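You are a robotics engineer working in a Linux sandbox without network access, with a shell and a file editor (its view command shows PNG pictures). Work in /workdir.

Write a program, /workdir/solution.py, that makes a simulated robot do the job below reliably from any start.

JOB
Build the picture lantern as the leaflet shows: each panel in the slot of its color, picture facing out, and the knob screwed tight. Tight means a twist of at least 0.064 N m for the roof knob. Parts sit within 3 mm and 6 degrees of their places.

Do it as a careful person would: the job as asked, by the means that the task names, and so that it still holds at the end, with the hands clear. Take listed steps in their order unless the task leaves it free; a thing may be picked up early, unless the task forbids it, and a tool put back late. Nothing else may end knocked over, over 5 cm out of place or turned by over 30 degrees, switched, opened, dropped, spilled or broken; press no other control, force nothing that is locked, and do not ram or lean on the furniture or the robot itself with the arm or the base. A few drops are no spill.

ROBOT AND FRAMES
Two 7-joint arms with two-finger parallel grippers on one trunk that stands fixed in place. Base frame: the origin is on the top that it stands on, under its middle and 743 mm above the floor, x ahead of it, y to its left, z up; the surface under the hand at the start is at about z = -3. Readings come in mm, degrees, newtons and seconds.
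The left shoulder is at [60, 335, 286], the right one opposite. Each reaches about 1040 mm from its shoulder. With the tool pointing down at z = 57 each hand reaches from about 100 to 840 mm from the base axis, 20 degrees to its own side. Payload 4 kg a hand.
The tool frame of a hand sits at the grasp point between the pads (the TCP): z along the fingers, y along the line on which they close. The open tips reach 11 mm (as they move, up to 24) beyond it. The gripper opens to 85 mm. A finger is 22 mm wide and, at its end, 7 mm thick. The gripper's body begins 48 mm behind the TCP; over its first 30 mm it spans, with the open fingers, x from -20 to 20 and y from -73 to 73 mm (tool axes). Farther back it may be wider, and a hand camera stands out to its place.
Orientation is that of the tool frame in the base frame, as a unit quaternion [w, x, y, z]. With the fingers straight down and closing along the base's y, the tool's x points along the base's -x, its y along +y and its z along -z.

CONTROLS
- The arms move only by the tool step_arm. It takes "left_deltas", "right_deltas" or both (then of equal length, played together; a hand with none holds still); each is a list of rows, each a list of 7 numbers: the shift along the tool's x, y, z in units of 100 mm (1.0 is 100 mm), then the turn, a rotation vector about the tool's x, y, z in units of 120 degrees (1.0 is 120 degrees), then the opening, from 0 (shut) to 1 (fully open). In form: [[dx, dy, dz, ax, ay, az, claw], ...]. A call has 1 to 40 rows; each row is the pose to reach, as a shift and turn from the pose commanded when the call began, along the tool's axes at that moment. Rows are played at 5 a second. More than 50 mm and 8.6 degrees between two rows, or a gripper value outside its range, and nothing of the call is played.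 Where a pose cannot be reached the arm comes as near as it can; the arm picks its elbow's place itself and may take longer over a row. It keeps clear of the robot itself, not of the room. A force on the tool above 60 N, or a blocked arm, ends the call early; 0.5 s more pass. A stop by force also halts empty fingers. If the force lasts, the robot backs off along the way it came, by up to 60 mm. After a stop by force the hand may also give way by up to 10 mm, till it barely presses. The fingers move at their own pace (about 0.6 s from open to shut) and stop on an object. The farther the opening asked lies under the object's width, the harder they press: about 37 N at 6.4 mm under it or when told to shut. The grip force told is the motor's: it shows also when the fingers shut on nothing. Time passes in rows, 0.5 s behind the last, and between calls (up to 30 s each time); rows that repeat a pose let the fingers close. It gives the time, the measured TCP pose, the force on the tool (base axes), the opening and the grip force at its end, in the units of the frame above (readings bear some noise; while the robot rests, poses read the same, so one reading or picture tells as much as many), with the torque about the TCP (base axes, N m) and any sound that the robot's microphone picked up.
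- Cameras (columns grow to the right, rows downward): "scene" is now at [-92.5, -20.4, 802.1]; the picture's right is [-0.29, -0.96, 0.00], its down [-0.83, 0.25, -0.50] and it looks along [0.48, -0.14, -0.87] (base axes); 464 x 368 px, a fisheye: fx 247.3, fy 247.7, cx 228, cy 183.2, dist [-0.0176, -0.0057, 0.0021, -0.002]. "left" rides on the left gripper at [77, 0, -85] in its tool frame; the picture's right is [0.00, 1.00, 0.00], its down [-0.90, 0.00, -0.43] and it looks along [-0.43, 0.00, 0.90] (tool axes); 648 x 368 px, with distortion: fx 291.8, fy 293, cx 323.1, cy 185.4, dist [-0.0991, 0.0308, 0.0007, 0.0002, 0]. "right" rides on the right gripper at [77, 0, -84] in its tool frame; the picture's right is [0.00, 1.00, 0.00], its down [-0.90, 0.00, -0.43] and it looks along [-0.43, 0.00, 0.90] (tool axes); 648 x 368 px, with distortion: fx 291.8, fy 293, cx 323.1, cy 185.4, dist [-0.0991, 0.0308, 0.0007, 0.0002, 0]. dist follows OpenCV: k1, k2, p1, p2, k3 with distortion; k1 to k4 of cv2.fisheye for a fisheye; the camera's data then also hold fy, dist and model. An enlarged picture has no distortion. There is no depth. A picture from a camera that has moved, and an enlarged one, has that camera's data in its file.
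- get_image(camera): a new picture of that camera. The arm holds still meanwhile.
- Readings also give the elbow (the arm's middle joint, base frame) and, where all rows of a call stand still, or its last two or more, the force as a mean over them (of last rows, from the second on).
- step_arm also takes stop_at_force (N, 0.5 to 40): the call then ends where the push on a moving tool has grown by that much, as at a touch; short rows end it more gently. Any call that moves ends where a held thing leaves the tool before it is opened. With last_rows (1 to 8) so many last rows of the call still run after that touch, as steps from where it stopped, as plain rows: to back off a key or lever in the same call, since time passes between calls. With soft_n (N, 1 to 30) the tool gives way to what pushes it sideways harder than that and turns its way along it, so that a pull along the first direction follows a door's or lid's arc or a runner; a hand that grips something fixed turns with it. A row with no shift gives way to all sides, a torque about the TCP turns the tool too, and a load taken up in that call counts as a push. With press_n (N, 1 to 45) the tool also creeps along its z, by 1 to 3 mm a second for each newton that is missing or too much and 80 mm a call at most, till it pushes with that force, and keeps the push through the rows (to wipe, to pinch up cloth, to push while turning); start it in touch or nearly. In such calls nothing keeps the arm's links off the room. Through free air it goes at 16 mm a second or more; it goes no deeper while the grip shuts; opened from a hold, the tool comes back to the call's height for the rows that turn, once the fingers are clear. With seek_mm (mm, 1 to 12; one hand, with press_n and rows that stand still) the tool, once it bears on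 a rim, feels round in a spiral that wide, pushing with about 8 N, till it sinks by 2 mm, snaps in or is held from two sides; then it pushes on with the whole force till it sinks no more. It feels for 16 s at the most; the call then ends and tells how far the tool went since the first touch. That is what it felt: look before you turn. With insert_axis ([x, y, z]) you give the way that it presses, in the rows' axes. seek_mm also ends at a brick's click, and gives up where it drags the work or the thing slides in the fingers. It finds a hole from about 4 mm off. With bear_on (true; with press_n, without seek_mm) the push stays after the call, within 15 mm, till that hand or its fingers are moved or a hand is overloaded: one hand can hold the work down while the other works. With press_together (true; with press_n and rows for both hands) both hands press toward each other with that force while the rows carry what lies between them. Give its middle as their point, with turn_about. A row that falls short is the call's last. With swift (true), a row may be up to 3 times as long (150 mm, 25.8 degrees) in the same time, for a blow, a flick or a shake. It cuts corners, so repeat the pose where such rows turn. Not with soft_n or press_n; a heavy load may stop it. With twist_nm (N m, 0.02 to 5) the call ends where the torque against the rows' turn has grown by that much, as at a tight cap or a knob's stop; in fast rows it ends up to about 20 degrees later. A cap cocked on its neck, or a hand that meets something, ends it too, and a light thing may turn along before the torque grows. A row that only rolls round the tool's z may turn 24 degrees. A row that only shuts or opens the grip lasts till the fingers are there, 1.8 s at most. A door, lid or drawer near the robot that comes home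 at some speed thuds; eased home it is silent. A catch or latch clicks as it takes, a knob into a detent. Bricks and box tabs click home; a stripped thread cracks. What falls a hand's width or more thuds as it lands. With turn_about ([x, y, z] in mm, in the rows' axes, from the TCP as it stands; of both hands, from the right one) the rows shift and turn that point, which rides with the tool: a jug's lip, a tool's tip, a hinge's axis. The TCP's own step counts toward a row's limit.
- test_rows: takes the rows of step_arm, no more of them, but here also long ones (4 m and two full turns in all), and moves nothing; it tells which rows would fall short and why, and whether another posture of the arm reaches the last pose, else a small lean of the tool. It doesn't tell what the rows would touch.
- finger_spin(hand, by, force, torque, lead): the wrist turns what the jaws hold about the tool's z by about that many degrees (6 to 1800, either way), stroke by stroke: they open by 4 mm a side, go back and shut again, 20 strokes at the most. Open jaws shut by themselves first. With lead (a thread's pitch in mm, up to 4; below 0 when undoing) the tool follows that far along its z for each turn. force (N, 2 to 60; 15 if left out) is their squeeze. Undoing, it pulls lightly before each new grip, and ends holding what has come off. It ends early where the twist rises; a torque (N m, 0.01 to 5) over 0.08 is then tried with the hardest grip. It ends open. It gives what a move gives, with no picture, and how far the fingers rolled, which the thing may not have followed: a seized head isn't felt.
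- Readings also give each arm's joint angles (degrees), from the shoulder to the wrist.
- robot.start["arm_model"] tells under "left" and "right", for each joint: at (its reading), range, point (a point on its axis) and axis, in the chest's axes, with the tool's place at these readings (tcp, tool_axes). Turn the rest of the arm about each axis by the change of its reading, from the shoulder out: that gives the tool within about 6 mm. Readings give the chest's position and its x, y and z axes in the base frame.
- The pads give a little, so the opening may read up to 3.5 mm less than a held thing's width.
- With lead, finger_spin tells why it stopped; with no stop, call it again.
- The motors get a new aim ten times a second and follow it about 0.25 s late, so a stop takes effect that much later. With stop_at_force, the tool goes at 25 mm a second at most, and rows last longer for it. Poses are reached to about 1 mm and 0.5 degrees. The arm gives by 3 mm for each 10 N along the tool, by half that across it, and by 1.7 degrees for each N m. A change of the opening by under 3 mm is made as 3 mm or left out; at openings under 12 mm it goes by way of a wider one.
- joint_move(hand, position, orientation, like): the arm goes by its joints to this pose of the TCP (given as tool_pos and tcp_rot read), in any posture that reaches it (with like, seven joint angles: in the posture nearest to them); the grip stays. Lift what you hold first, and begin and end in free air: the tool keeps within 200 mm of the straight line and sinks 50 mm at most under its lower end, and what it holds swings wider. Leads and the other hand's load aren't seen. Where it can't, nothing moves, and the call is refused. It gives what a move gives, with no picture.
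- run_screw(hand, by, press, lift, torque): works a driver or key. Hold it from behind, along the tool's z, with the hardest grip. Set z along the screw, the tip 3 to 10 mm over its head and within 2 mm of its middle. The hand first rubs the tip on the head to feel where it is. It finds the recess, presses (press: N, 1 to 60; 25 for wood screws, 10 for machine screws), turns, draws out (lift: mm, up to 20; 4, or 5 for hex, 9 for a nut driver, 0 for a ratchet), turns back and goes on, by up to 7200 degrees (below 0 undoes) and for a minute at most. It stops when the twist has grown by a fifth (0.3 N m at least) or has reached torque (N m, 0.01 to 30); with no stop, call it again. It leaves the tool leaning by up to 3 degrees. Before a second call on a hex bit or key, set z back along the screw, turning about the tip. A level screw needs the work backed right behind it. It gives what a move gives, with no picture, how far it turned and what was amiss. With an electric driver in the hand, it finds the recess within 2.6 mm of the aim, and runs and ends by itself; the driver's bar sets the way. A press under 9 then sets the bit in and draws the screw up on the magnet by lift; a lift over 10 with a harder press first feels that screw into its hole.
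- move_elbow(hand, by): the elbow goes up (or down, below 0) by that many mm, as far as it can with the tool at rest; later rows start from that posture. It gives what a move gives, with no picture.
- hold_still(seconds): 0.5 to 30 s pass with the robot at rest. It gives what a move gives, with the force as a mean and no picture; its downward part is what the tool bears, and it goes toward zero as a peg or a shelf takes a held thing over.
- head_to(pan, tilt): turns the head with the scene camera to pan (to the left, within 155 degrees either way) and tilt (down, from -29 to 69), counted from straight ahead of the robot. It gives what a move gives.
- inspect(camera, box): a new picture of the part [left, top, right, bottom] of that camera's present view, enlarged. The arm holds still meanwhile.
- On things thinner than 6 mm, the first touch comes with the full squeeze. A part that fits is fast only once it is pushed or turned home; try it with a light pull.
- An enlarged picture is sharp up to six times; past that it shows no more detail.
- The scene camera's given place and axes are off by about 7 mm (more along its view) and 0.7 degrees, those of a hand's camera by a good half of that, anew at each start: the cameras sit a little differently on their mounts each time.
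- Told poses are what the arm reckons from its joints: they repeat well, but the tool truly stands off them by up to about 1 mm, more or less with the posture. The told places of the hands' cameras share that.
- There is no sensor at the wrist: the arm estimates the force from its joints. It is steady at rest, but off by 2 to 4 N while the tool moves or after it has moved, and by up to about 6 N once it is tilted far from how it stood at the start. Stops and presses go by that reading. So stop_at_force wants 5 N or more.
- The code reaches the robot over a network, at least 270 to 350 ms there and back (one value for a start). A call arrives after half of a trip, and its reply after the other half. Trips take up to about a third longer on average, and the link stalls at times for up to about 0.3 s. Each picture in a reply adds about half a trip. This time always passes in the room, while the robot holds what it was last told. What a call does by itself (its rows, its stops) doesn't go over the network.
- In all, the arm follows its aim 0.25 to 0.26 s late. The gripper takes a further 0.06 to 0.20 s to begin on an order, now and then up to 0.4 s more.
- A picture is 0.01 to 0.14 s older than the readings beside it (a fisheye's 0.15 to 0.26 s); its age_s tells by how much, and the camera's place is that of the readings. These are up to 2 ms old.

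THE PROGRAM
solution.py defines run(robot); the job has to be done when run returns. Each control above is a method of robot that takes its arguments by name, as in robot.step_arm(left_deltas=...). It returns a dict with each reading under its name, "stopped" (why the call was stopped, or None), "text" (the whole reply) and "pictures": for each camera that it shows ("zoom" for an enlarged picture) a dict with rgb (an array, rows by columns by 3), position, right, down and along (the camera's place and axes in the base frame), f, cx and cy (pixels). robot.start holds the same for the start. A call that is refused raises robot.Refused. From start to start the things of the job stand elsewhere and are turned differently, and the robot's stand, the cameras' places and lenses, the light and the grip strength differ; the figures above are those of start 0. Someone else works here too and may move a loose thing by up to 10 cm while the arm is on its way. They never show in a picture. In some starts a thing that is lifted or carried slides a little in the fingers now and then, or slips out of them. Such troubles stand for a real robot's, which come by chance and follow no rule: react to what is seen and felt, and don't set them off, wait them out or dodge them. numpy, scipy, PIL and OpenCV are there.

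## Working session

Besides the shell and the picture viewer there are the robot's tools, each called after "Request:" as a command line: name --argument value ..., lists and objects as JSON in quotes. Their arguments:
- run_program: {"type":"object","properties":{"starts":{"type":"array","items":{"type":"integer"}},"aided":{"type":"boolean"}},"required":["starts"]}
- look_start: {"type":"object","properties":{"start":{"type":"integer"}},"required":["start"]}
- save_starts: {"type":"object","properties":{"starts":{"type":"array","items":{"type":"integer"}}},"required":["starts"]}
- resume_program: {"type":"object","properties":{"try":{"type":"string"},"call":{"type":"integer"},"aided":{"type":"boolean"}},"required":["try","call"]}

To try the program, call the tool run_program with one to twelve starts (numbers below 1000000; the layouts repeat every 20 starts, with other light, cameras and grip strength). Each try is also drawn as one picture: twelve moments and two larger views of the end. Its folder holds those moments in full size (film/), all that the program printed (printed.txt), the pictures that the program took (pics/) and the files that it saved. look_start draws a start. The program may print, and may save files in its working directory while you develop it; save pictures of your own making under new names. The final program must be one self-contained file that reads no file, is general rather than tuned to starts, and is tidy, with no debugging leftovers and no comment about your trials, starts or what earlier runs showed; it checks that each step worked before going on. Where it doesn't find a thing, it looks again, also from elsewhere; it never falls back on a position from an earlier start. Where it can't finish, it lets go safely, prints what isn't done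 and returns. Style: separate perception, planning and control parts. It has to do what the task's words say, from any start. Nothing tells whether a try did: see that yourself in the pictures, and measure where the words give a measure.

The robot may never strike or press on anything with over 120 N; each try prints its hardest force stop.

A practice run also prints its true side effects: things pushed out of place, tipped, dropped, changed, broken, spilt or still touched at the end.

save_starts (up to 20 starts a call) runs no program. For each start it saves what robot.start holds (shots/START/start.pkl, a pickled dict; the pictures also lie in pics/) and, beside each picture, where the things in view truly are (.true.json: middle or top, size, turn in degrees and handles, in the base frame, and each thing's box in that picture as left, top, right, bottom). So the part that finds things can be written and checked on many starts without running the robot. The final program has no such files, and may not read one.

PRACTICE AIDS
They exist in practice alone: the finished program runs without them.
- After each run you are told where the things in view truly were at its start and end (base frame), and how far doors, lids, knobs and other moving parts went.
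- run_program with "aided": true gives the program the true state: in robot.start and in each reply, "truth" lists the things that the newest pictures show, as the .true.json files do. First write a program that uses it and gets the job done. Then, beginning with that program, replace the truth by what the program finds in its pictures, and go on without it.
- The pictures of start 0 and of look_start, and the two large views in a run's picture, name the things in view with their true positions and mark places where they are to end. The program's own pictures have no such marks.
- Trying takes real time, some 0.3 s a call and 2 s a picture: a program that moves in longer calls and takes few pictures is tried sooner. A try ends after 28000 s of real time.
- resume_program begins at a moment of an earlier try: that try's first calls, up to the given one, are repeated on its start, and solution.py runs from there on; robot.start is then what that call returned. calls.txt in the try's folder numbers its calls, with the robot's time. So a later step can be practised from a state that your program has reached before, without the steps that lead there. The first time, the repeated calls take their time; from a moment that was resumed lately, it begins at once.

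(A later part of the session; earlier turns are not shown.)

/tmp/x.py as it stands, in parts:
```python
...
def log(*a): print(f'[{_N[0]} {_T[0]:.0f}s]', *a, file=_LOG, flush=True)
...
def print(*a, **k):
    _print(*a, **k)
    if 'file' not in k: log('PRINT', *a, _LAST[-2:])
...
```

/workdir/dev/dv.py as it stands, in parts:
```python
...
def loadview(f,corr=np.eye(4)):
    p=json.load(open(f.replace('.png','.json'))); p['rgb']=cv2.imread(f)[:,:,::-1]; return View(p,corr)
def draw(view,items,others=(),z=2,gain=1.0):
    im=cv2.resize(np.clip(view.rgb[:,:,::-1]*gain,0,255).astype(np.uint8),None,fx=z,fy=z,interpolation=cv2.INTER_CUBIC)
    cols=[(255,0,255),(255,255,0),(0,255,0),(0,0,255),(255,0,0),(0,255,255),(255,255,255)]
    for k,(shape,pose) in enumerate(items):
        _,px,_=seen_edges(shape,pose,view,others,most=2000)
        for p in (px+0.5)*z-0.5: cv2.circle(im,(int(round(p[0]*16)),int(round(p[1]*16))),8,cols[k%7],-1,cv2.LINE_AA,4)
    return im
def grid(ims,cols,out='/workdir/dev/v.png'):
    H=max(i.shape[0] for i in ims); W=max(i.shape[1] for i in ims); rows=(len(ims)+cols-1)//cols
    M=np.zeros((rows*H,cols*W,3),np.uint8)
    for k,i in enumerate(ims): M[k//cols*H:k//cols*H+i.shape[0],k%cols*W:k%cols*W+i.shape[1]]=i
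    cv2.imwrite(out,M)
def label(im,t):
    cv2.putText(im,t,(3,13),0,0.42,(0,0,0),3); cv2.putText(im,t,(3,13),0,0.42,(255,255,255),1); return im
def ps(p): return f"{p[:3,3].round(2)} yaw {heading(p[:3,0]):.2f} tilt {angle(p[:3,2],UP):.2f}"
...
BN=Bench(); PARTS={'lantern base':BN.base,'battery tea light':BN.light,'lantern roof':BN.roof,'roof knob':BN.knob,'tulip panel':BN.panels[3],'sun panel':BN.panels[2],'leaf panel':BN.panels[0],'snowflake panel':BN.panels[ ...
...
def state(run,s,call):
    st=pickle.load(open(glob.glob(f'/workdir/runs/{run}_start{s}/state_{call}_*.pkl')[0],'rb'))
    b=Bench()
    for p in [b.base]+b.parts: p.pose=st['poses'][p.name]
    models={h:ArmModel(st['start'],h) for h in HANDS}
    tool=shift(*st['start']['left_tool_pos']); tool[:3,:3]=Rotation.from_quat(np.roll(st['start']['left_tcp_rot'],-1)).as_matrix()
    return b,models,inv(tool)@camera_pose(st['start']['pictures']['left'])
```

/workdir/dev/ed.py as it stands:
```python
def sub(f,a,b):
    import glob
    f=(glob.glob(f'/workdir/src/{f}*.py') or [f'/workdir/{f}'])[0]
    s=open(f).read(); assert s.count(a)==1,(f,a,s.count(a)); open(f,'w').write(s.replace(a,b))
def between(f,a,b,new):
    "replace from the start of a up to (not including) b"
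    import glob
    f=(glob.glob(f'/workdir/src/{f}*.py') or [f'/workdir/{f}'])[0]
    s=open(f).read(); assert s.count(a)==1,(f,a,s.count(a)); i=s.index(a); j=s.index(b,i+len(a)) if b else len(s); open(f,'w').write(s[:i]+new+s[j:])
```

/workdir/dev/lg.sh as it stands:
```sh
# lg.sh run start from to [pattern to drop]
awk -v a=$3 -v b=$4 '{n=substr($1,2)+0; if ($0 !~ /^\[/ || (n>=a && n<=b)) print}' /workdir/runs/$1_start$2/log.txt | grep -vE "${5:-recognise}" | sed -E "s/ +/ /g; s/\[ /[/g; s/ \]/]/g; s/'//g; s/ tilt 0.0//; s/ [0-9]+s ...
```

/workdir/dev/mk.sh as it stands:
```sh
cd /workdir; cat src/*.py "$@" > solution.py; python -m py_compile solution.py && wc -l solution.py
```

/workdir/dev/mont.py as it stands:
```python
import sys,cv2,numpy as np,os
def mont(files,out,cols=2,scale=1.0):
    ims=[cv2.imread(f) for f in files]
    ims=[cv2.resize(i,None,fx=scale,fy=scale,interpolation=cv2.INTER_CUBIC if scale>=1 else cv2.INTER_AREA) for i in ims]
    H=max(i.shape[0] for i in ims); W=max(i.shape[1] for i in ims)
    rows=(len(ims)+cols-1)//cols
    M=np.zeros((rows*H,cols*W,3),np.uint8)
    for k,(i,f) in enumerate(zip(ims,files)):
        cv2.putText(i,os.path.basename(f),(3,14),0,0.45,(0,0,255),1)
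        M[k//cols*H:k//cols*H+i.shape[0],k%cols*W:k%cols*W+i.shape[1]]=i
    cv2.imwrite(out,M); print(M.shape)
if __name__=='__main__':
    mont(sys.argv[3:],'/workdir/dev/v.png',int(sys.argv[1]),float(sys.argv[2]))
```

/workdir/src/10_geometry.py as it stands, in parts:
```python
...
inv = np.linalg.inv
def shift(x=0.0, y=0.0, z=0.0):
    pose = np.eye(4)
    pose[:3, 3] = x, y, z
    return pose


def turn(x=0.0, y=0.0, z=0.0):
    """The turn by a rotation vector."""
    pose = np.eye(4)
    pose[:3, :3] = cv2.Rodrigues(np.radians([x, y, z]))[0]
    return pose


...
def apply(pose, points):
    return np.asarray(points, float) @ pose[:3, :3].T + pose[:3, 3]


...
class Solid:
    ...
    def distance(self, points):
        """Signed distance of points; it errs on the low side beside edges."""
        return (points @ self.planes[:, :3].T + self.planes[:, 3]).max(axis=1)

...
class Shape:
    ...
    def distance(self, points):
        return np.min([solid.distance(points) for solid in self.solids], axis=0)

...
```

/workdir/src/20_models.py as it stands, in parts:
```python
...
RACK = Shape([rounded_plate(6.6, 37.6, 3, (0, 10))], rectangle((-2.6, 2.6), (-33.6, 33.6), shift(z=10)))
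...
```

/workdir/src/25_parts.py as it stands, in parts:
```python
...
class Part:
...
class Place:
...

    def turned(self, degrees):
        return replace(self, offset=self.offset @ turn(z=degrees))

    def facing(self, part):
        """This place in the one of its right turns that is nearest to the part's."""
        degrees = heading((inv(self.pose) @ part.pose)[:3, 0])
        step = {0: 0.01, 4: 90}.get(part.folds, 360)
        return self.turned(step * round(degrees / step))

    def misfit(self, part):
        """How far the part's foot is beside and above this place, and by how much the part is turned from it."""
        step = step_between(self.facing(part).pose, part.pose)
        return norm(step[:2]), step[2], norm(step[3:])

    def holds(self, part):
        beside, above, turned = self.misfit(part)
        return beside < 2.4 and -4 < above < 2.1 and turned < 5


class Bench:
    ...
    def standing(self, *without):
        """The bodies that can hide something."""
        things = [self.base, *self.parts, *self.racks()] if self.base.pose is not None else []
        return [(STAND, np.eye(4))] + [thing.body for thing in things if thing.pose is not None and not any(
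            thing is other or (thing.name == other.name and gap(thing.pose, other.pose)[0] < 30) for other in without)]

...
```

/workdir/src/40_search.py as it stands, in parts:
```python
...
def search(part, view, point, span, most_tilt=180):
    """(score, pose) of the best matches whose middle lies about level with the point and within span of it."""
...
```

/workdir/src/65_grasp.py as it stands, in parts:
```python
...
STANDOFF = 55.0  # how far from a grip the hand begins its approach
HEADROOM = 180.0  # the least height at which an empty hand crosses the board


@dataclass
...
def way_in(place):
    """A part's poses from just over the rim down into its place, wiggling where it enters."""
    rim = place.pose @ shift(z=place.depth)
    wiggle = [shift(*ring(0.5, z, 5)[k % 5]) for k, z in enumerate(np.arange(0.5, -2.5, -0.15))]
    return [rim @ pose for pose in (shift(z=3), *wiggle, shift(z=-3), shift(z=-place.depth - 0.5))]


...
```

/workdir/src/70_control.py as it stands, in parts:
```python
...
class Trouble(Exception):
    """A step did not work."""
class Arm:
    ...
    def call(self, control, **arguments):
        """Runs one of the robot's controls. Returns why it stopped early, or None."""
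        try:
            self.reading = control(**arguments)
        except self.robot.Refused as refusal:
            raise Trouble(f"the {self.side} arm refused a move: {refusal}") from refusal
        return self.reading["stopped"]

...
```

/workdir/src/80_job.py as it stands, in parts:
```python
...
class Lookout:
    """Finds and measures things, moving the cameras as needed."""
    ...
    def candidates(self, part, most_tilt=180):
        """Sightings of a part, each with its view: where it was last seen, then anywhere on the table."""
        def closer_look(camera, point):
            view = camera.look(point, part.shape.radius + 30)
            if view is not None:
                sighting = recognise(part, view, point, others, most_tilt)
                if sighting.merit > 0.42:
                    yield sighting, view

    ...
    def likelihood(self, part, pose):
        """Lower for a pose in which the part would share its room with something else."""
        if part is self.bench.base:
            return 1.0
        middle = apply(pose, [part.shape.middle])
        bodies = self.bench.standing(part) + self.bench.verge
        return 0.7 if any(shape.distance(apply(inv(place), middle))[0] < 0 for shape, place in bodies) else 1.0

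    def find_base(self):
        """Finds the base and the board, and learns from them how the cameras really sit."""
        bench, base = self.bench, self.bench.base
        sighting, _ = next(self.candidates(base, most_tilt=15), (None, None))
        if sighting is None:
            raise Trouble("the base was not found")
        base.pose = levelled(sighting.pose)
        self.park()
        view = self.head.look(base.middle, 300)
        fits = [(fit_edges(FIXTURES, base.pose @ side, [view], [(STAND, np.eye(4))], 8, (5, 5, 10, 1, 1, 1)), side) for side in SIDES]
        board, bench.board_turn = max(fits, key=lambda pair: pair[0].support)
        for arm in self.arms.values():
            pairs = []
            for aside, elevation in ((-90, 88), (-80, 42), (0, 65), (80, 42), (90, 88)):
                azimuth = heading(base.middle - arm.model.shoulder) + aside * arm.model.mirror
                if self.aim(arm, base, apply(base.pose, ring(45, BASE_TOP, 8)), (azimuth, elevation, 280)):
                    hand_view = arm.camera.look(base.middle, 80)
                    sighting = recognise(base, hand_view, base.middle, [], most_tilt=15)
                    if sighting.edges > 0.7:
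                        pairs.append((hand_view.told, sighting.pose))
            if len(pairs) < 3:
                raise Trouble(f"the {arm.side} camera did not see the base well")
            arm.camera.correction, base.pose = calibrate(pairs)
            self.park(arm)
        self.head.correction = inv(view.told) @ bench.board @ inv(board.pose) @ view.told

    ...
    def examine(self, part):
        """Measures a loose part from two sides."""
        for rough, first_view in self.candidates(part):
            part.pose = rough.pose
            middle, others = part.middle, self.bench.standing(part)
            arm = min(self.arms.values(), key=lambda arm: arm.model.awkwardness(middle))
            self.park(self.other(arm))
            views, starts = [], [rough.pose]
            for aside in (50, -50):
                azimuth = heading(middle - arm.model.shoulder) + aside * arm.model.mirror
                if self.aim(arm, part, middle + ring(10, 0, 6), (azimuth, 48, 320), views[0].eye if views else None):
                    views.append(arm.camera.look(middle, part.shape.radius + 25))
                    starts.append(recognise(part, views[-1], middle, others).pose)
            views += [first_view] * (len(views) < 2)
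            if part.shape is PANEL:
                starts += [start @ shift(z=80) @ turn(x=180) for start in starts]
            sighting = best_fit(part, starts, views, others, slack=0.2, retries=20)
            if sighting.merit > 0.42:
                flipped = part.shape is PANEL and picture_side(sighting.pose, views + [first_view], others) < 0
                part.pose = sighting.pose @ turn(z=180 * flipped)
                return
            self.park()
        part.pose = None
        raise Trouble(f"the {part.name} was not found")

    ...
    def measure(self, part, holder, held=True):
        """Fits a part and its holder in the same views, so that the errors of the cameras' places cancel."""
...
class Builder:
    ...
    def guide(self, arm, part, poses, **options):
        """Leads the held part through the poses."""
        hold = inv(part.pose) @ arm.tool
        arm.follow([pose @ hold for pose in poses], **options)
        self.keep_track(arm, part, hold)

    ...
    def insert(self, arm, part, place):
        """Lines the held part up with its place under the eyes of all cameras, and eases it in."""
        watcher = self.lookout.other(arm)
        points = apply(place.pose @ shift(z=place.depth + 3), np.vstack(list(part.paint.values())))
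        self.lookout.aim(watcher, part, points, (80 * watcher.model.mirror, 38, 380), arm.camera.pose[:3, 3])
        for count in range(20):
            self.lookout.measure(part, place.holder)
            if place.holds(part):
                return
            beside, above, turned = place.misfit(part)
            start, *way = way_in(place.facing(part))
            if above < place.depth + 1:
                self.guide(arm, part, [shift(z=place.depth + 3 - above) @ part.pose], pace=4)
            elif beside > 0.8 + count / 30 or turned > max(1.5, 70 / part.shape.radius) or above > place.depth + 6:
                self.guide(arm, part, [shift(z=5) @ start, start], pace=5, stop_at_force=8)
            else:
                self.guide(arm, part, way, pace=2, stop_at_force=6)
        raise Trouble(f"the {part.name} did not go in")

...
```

View /workdir/dev/v.png

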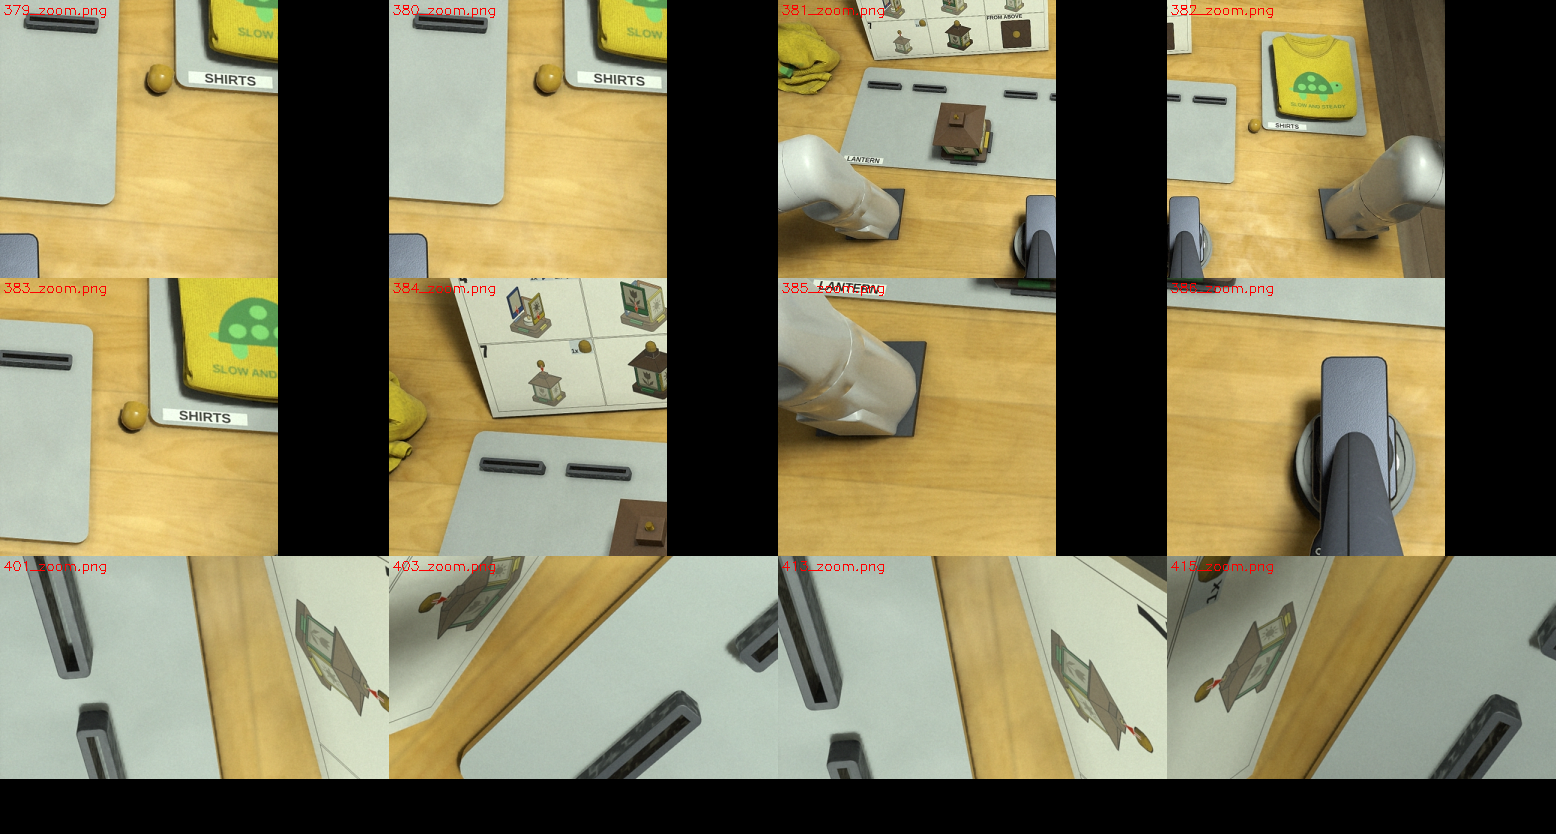

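```bash
cd /workdir; cat > dev/st.py <<'E'
import glob,re,numpy as np,collections,sys
d=collections.defaultdict(list)
for f in sorted(glob.glob('runs/0[2-9]*/log.txt')):
    for l in open(f):
        m=re.match(r'\[(\d+) \d+s\] (examine|confirm) (.*?)\[.*?(\d\.\d\d)/(\d\.\d\d)',l)
        if m:
            e,p=float(m[4]),float(m[5])
            if m[2]=='examine': name=m[3].split()[-1]
            d[m[2],name].append((round(e*np.interp(p,[0,.6,1],[.2,.8,1]),2) if m[2]=='examine' else e,e,p,f.split('/')[1],m[1]))
for k,v in sorted(d.items()):
    v.sort(); print(k,len(v),'median',v[len(v)//2][0]); print('   ',[' '.join(map(str,x)) for x in v[:6]])
E
python3 dev/st.py; sh dev/lg.sh 025 29 66 100 "recognise|follow_base|guide|measure" | cut -c1-170
```

```text
('confirm', 'knob') 28 median 0.88
    ['0.76 0.76 0.88 023_start8 394', '0.77 0.77 0.97 023_start18 325', '0.77 0.77 0.99 023_start14 336', '0.78 0.78 1.0 025_start30 322', '0.8 0.8 0.99 022_start7 349', '0.84 0.84 0.76 023_start16 312']
('confirm', 'light') 33 median 0.84
    ['0.68 0.68 0.6 021_start19 97', '0.69 0.69 0.61 023_start19 97', '0.73 0.73 0.73 025_start23 110', '0.77 0.77 0.95 025_start24 75', '0.78 0.78 0.79 021_start14 75', '0.8 0.8 0.74 021_start18 75']
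('confirm', 'panel') 95 median 0.96
    ['0.76 0.76 0.6 025_start24 183', '0.77 0.77 0.73 025_start31 257', '0.77 0.77 0.85 025_start24 257', '0.78 0.78 0.86 025_start26 244', '0.81 0.81 0.84 025_start24 161', '0.82 0.82 0.82 023_start12 161']
('confirm', 'roof') 23 median 0.76
    ['0.64 0.64 0.76 025_start29 295', '0.66 0.66 0.83 025_start23 301', '0.67 0.67 1.0 023_start1 296', '0.69 0.69 0.99 025_start33 272', '0.7 0.7 0.86 025_start25 405', '0.71 0.71 0.97 025_start31 314']
('examine', 'knob') 30 median 0.87
    ['0.44 0.51 0.71 025_start29 395', '0.45 0.55 0.63 025_start29 370', '0.72 0.75 0.92 023_start8 388', '0.75 0.82 0.83 025_start25 436', '0.77 0.8 0.92 023_start12 301', '0.78 0.78 1.0 025_start29 440']
('examine', 'light') 41 median 0.74
    ['0.61 0.69 0.76 023_start18 72', '0.62 0.72 0.71 021_start8 73', '0.62 0.73 0.71 021_start16 72', '0.64 0.71 0.79 021_start18 73', '0.64 0.74 0.74 023_start8 73', '0.65 0.76 0.71 023_start16 71']
('examine', 'panel') 98 median 0.81
    ['0.57 0.84 0.48 023_start17 323', '0.67 0.72 0.86 023_start15 159', '0.7 0.87 0.62 023_start19 420', '0.71 0.82 0.72 023_start8 271', '0.71 0.83 0.71 023_start14 245', '0.72 0.83 0.73 023_start8 311']
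('examine', 'roof') 34 median 0.79
    ['0.57 0.65 0.76 025_start29 293', '0.64 0.68 0.89 025_start25 403', '0.65 0.71 0.83 023_start16 274', '0.66 0.67 0.96 023_start14 297', '0.68 0.69 0.98 025_start33 270', '0.68 0.71 0.92 023_start12 266']
[66] locate knob [190.1 -171.4 8.2] yaw -87.1 tilt 84.6
[66] === transfer tea light
[69] travel right [294. 247. 190.] lean 17 [70 52 26 51 -36 88 -64]
[71] travel right [117. 188. 190.] lean 17 [77 28 -18 97 27 46 125]
[72] examine tea light [180.8 276.9 1.9] yaw -16.6 tilt 0.8 0.79/0.98 
[72] plan right final True c1.2 w 36 58 pitch 0 leans 1 0 to base [217.3 158.1 14.7] yaw 40.0
[72] trouble: the right hand has no clear way
[73] travel right [414. -464. 306.] lean 0 [12 11 40 96 -8 75 30]
[76] trouble: the right hand fell short
[76] PRINT Trying again: the right hand fell short. [0.85/0.98, 0.79/0.98]
[79] travel right [414. -464. 306.] lean 0 [23 14 55 96 -11 76 34]
[87] === transfer tea light
[91] travel right [294. 247. 191.] lean 17 [63 52 8 50 -23 84 -70]
[93] travel right [116. 187. 191.] lean 17 [63 32 -40 96 41 52 113]
[94] examine tea light [180.7 277. 1.9] yaw -126.8 tilt 1.0 0.83/0.96 
[94] plan right final True c1.5 w 36 58 pitch 0 leans 1 0 to base [217.3 158.1 14.7] yaw -20.0
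[97] travel right [181. 276. 87.] lean 1 [54 69 -68 63 61 80 -144]
[98] confirm [181. 276.5 2.1] yaw -126.7 tilt 1.0 0.86/0.96 
```

```bash
cd /workdir; sh dev/lg.sh 025 25 186 324 "recognise|travel.*(46[0-9]|45[0-9]). 30|follow_base|guide" | cut -c1-150
```

```text
[187] opening -6 4.0 [361. -206.3 78.3] [1.8, -2.4, 2.4]
[189] STOP step_arm stopped in row 11 (right hand): the held thing left the tool
[189] SOUND heard: thud
[189] trouble: the right hand was stopped: stopped in row 11 (right hand): the held thing left the tool; the commanded pose is now the measured one
[189] trouble: the blue panel slipped out of the fingers
[189] PRINT Trying again: the blue panel slipped out of the fingers. [0.84/0.82, 0.98/0.82]
[190] travel right [406. -464. 306.] lean 0 [-12 9 12 97 -2 74 24]
[192] MOVED? blue panel 0.19/0.18 
[201] locate blue panel [345.3 -34.5 54.5] yaw 156.9 tilt 150.7
[205] === transfer blue panel
[207] travel right [434. -136. 196.] lean 17 [20 26 6 98 -20 65 -57]
[209] travel right [415. 57. 196.] lean 17 [43 48 -15 58 13 92 7]
[210] picture_side -0.056
[210] examine blue panel [314.7 -79.6 41.5] yaw 156.8 tilt 90.1 0.85/0.78 
[210] plan left final True c11.0 w 4 26 pitch 30 leans 60 30 to base [225.6 29.3 11.7] yaw 94.9
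[211] travel right [406. -464. 306.] lean 0 [-14 9 9 96 -1 74 23]
[212] travel left [360. 26. 82.] lean 60 [9 53 1 113 -68 66 -15]
[213] confirm [315. -79. 41.2] yaw 156.8 tilt 90.1 0.96/0.82 
[217] opening -6 4.0 [341.6 -17.8 54.2] [3.9, 2.3, -1.0]
[219] travel left [212. 38. 131.] lean 30 [91 22 1 130 47 42 -135]
[220] travel right [258. -159. 267.] lean 27 [2 -6 -5 126 -30 64 -74]
[223] measure blue panel [10.54 0.44 53.05 -0.13 -0.87 0.35] [0.84/0.85, 0.95/0.82] base [228.4 -6.3 7.7] yaw 4.8 
[227] measure blue panel [0.05 -0.59 17.36 -0.01 0.13 0.] [0.83/0.86, 0.96/0.82] base [228.4 -6.2 7.7] yaw 4.8 
[228] STOP step_arm stopped in row 15 (left hand): touch
[231] measure blue panel [-0.29 -0.01 14.09 0.09 -0.08 0.16] [0.85/0.87, 0.97/0.83] base [228.4 -6.2 7.7] yaw 4.8 
[235] measure blue panel [-0.36 -0.04 14.95 0.05 0.03 0.11] [0.85/0.87, 0.96/0.82] base [228.4 -6.1 7.7] yaw 4.8 
[239] measure blue panel [-0.35 -0.08 16.86 0.02 0.07 0.07] [0.82/0.86, 0.97/0.83] base [228.4 -6.1 7.7] yaw 4.8 
[240] STOP step_arm stopped in row 11 (left hand): touch
[243] measure blue panel [-0.7 0.12 14.12 0.1 0.02 0.11] [0.79/0.86, 0.96/0.83] base [228.4 -6.3 7.6] yaw 4.8 
[247] measure blue panel [-0.45 -0. 16.39 0.07 0.06 0.07] [0.83/0.86, 0.97/0.83] base [228.4 -6.2 7.6] yaw 4.8 
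[248] STOP step_arm stopped in row 19 (left hand): touch
[251] measure blue panel [-0.26 -0.03 14.08 0.12 -0. 0.11] [0.83/0.87, 0.96/0.83] base [228.4 -6.1 7.6] yaw 4.8 
[255] measure blue panel [-0.39 -0.06 14.95 0.12 0.03 0.06] [0.79/0.88, 0.97/0.83] base [228.4 -6.1 7.6] yaw 4.8 
[259] measure blue panel [-0.31 -0.06 16.81 0.08 0.12 -0.01] [0.83/0.86, 0.97/0.83] base [228.4 -6.1 7.6] yaw 4.8 
[260] STOP step_arm stopped in row 11 (left hand): touch
[263] measure blue panel [0.06 0.33 13.97 0.11 -0.52 0.05] [0.87/0.87, 0.96/0.83] base [228.5 -6.2 7.6] yaw 4.8 
[267] measure blue panel [-0.04 0.3 16.82 0.06 -0.34 0.01] [0.84/0.88, 0.96/0.83] base [228.4 -6.2 7.6] yaw 4.8 
[268] STOP step_arm stopped in row 23 (left hand): touch
[271] measure blue panel [0.89 -0.15 12.91 0.23 -0.22 -0.01] [0.83/0.89, 0.97/0.83] base [228.4 -6.2 7.6] yaw 4.9 
[275] measure blue panel [-0.36 -0.13 16.92 0.14 0.1 0.08] [0.87/0.86, 0.97/0.82] base [228.5 -6.3 7.6] yaw 4.8 
[276] STOP step_arm stopped in row 10 (left hand): touch
[279] measure blue panel [-0.25 -0.35 14.26 -0.28 0.11 -0.38] [0.85/0.90, 0.96/0.83] base [228.4 -6.2 7.6] yaw 4.7 
[283] measure blue panel [-0.29 -0.38 16.21 -0.3 0.11 -0.39] [0.88/0.90, 0.97/0.82] base [228.5 -6.1 7.6] yaw 4.8 
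[284] STOP step_arm stopped in row 17 (left hand): touch
[287] measure blue panel [0.84 0.02 13.01 0.2 -0.29 0.01] [0.81/0.89, 0.97/0.82] base [228.5 -6.3 7.6] yaw 4.9 
[291] measure blue panel [0.4 0.14 16.04 0.14 -0.06 0.05] [0.80/0.87, 0.96/0.83] base [228.5 -6.3 7.6] yaw 4.8 
[295] measure blue panel [1.21 0.19 -0.09 0.13 -0.78 0.01] [0.90/0.91, 0.97/0.81] base [228.5 -6.3 7.6] yaw 4.8 
[296] opening 15 14.8 [212.6 28.8 77.8] [1.1, -1.5, 0.3]
[300] measure blue panel [4.01 0.44 0.09 0.2 -0.4 -0.12] [0.76/0.83, 0.91/0.90] base [228.4 -6.2 7.6] yaw 4.7 
[300] trouble: the blue panel does not sit right
[300] PRINT Trying again: the blue panel does not sit right. [0.76/0.83, 0.91/0.90]
[302] travel right [406. -464. 306.] lean 0 [-14 9 9 97 -2 74 23]
[310] === transfer blue panel
[313] travel left [336. 68. 228.] lean 17 [46 22 17 98 -19 74 -39]
[315] travel left [213. -85. 228.] lean 17 [69 34 -8 78 10 85 18]
[316] picture_side 0.044
[316] examine blue panel [225.1 28.6 12.5] yaw 94.7 tilt 2.9 0.82/0.83 
[318] measure blue panel [0.57 -0.04 0.29 0.03 1.98 0.14] [0.80/0.99, 0.92/0.82] base [228.3 -6.6 7.6] yaw 4.7 
[324] === transfer yellow panel
```

```bash
cd /workdir; cat > dev/st2.py <<'E'
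import glob,re,numpy as np,collections,sys
d=collections.defaultdict(list)
for f in sorted(glob.glob(f'runs/{sys.argv[1]}*/log.txt')):
    pushes=counts=0; last=None
    for l in open(f):
        if '=== transfer' in l or ' plan ' in l: pushes=counts=0; last=None
        m=re.search(r'measure (.*?) \[(.*?)\]',l)
        if m: counts+=1; last=(m[1],[float(x) for x in m[2].split()])
        if re.search(r'guide 2\d',l): pushes+=1
        if ('opening' in l or 'did not go in' in l) and pushes:
            d[last[0]].append((pushes,counts,last[1][:3],f.split('/')[1][1:].replace('_start','/'),l.split()[0][1:])); pushes=0
for k,v in d.items():
    a=np.array([x[2] for x in v if max(map(abs,x[2]))<5])
    print(k,len(v),'pushes',np.bincount([x[0] for x in v])[1:],'counts max',sorted(x[1] for x in v)[-4:],'mean',a.mean(0).round(2),'sd',a.std(0).round(2))
    print('    ',[x for x in v if x[0]>2])
E
python3 dev/st2.py "02[1-9]"
```

```text
tea light 21 pushes [21] counts max [4, 4, 5, 5] mean [0.02 0.04 0.42] sd [0.33 0.49 0.46]
     []
orange panel 21 pushes [21] counts max [4, 4, 4, 4] mean [0.24 0.01 0.47] sd [0.21 0.21 0.18]
     []
blue panel 21 pushes [19  1  0  0  0  0  0  1] counts max [4, 4, 6, 19] mean [0.13 0.   0.49] sd [0.36 0.2  0.23]
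     [(8, 19, [1.21, 0.19, -0.09], '25/25', '296')]
yellow panel 25 pushes [21  1  1  0  1  0  1] counts max [6, 9, 20, 20] mean [-0.05 -0.05  0.52] sd [0.15 0.21 0.43]
     [(5, 20, [-0.03, -0.22, 17.67], '23/19', '307'), (7, 20, [0.28, 1.46, 15.22], '23/19', '389'), (3, 9, [-0.19, 0.26, 1.61], '23/19', '512')]
green panel 21 pushes [18  3] counts max [5, 6, 6, 7] mean [0.1  0.05 0.33] sd [0.21 0.2  0.29]
     []
roof 21 pushes [21] counts max [3, 3, 3, 5] mean [ 0.21 -0.11  0.3 ] sd [0.25 0.4  0.21]
     []
knob 21 pushes [21] counts max [24, 24, 24, 24] mean [-0.04  0.03 -0.09] sd [0.12 0.14 0.19]
     []
```

```bash
cd /workdir; cat dev/pc.py; cat > dev/sf.py <<'E'
# sf.py run start call... : draw the last fit at these calls
exec(open('/workdir/dev/dv.py').read())
run,s=sys.argv[1:3]; d=f'/workdir/runs/{run}_start{s}'
F=pickle.load(open(d+'/fits.pkl','rb'))
calls=[l.split() for l in open(d+'/calls.txt')]
zooms=sorted(glob.glob(d+'/pics/*_zoom.png'),key=lambda f:int(os.path.basename(f).split('_')[0]))
zmap=dict(zip([int(c[0]) for c in calls if c[3]=='inspect'],zooms))
def views_of(f):
    vs=[]
    for c,p in f['views']:
        v=loadview(zmap[c]); v.pose=p; vs.append(v)
    return vs
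PN={p.name:p for p in [BN.base]+BN.parts}; PN['rack']=Part('rack',RACK,{},2)
if __name__=='__main__':
    ims=[]
    for c in sys.argv[3:]:
        f=[f for f in F if f['call']==int(c)][-1]; oth=[(eval(n),p) for n,p in f['others']]
        for v in views_of(f): ims.append(label(draw(v,[(PN[f['part']].shape,f['pose'])],oth,z=1),f"{c} {f['part']} {f['edges']:.2f}"))
    grid(ims,3)
E
python3 dev/sf.py 025 25 227 295
```

```text
"""pc.py run start cols scale call... : montage of the pictures of these calls"""
import sys,glob,subprocess
def pics(run,start):
    d=f'/workdir/runs/{run}_start{start}'
    calls=[int(l.split()[0]) for l in open(d+'/calls.txt') if l.split()[-1]=='inspect']
    fs=sorted(glob.glob(d+'/pics/*_zoom.png'),key=lambda f:int(f.split('/')[-1].split('_')[0]))
    return dict(zip(calls[-len(fs):],fs))
if __name__=='__main__':
    m=pics(*sys.argv[1:3])
    subprocess.run(['python','/workdir/dev/mont.py',*sys.argv[3:5],*[m[int(c)] for c in sys.argv[5:] if int(c) in m]])
```

View /workdir/dev/v.png

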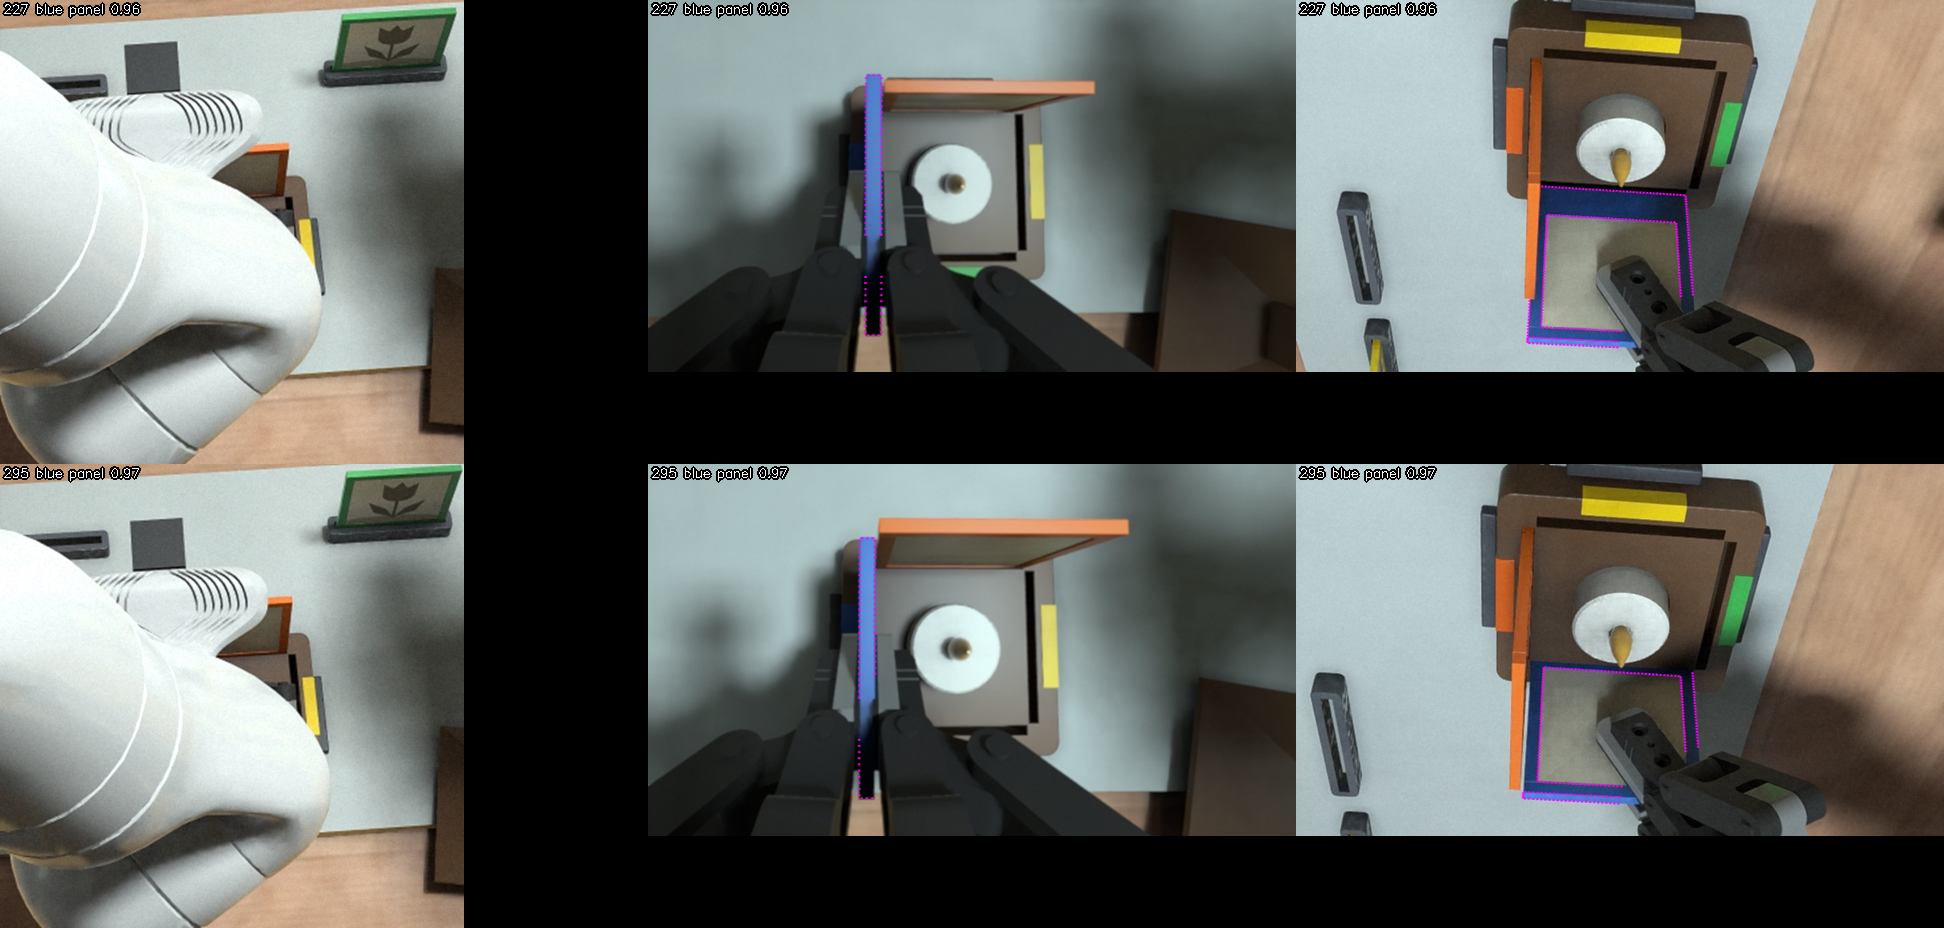

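```bash
cd /workdir; grep -h SOUND runs/02[1-9]*/log.txt | sed 's/.*SOUND//' | sort | uniq -c; sh dev/lg.sh 025 20 408 447 "recognise|travel.*(46[0-9]|45[0-9]). 30|follow_base" | cut -c1-190
```

```text
      4  heard: thud
[408] measure knob [0. 0.05 0.8 -0. 0.01 0.] [0.76/0.98, 0.88/0.94] roof [289.8 -43.8 82.3] yaw 81.4 
[410] finger_spin 120.0 [30 34 -43 100 27 57 73]
[413] measure knob [-0.14 0.25 0.52 0.75 1.48 0.] [0.79/0.99, 0.85/0.93] roof [289.4 -44. 82.4] yaw 81.0 
[415] finger_spin 120.0 [30 34 -43 100 28 57 73]
[418] measure knob [-0.08 0.15 0.08 0.68 0.98 0.] [0.75/0.97, 0.86/0.88] roof [289.3 -43.9 82.2] yaw 81.1 
[420] STOP finger_spin the twist at the wrist rose to the torque asked for
[420] finger_spin 18.0 [44 29 -19 101 11 52 -2]
[423] measure knob [0.04 0.27 -0.31 1.1 -0.17 0.] [0.81/0.93, 0.87/0.98] roof [288.9 -44.5 82.5] yaw 83.9 
[425] STOP finger_spin the twist at the wrist rose to the torque asked for
[425] finger_spin 2.0 [48 28 -15 101 9 52 -15]
[428] measure knob [0.03 0.32 -0.33 1.69 0.18 0.] [0.79/0.93, 0.86/0.92] roof [289.1 -45.1 82.5] yaw 84.6 
[430] opening 15 25.5 [289.3 -45.2 155.6] [2.3, 0.6, -0.4]
[433] measure roof [-0.19 -1.1 0.17 0.14 0. -3.13] [0.82/0.99, 0.80/0.87] base [289.3 -44.2 7.6] yaw -2.2 
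[434] guide 2 short [0.56 -0.69 0.17 -0.01 -0.25 -0.01] F [0.2 0.1 -0.7] w 25.5
[437] measure roof [0.47 0.61 0.12 0.17 0.03 0.07] [0.82/1.00, 0.79/0.87] base [289.4 -44.3 7.6] yaw -2.4 
[438] opening 36 36.4 [290.3 -43.8 155.6] [0.5, -0.1, -0.7]
[442] measure knob [-0.09 -0.16 -0.01 -1.36 0.51 0.] [0.83/0.92, 0.94/0.98] roof [289.8 -43.5 82.4] yaw 87.7 
[445] measure roof [0.6 0.6 0.01 0.12 -0. -0.06] [0.83/1.00, 0.82/0.93] base [289.2 -44.2 7.6] yaw -2.3 
[446] travel right [408. -465. 306.] lean 0 [-12 10 12 96 -2 74 24]
[447] real time 1494 cpu 171
```

```bash
cd /workdir/dev; cat > e2.py <<'E'
from ed import *
sub('25','''    def turned(self, degrees):
        return replace(self, offset=self.offset @ turn(z=degrees))
''','''    def moved(self, step):
        return replace(self, offset=self.offset @ step)

    def turned(self, degrees):
        return self.moved(turn(z=degrees))
''')
sub('65','''HEADROOM = 180.0  # the least height at which an empty hand crosses the board
''','''HEADROOM = 180.0  # the least height at which an empty hand crosses the board
AIMS = [(0, 0), (1, 0), (-1, 0), (0, 1), (0, -1), (1.8, 0), (-1.8, 0)]  # tried in turn while a part sticks on a rim
''')
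between('80','''        for count in range(20):
''','''        raise Trouble(f"the {part.name} did not go in")''','''        aims = itertools.cycle(place.moved(shift(*offset)) for offset in AIMS)
        aim = next(aims)
        for count in range(24):
            self.lookout.measure(part, place.holder)
            if place.holds(part):
                return
            beside, above, turned = aim.misfit(part)
            start, *way = way_in(aim.facing(part))
            if above < place.depth + 1:
                self.guide(arm, part, [shift(z=place.depth + 5 - above) @ part.pose], pace=4)
            elif beside > 0.8 + count / 40 or turned > max(1.5, 70 / part.shape.radius) or above > place.depth + 6:
                self.guide(arm, part, [shift(z=5) @ start, start], pace=5, stop_at_force=8)
            else:
                self.guide(arm, part, way, pace=2, stop_at_force=6)
                aim = next(aims)
''')
sub('80','''        for rough, first_view in self.candidates(part):
''','''        for rank, (rough, first_view) in enumerate(self.candidates(part)):
''')
sub('80','''            if sighting.merit > 0.42:
                flipped''','''            if sighting.merit > max(0.55 - rank / 60, 0.42):
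                flipped''')
sub('80','''        """Measures a loose part from two sides."""''','''        """Measures a loose part from two sides; a poor match counts only once no better one has turned up."""''')
between('80','''        middle = apply(pose, [part.shape.middle])
''','''
    def find_base''','''        def depth(bodies):
            return max(-shape.distance(apply(inv(place) @ pose, [part.shape.middle]))[0] for shape, place in bodies)

        return 0.75 if depth(self.bench.standing(part)) > 0 or depth(self.bench.verge) > 30 else 1.0
''')
sub('80','''        if part is self.bench.base:
            return 1.0
        def depth(bodies):
            return max(-shape.distance(apply(inv(place) @ pose, [part.shape.middle]))[0] for shape, place in bodies)

''','''        def depth(bodies):
            return max(-shape.distance(apply(inv(place) @ pose, [part.shape.middle]))[0] for shape, place in bodies)

        if part is self.bench.base:
            return 1.0
''')
E
python3 e2.py; cd ..; sh dev/mk.sh dev/debug.py; python3 - <<'E'
exec(open('/workdir/dev/dv.py').read())
b,m,_=state('025',29,354)
L=Lookout.__new__(Lookout); L.bench=b
for p in ([260.7,-161.6,10.3],[414.1,330.3,28.4],[520,300,10],[218,158,0]): print(L.likelihood(b.knob,shift(*p)))
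print(ps(b.panels[1].seat.moved(shift(*AIMS[1])).pose), ps(b.panels[1].seat.turned(180).pose))
E
```

```text
1694 solution.py
1.0
1.0
1.0
0.75
[221.11 195.13   5.62] yaw 84.87 tilt 0.00 [221.02 194.14   5.62] yaw -95.13 tilt 0.00
```

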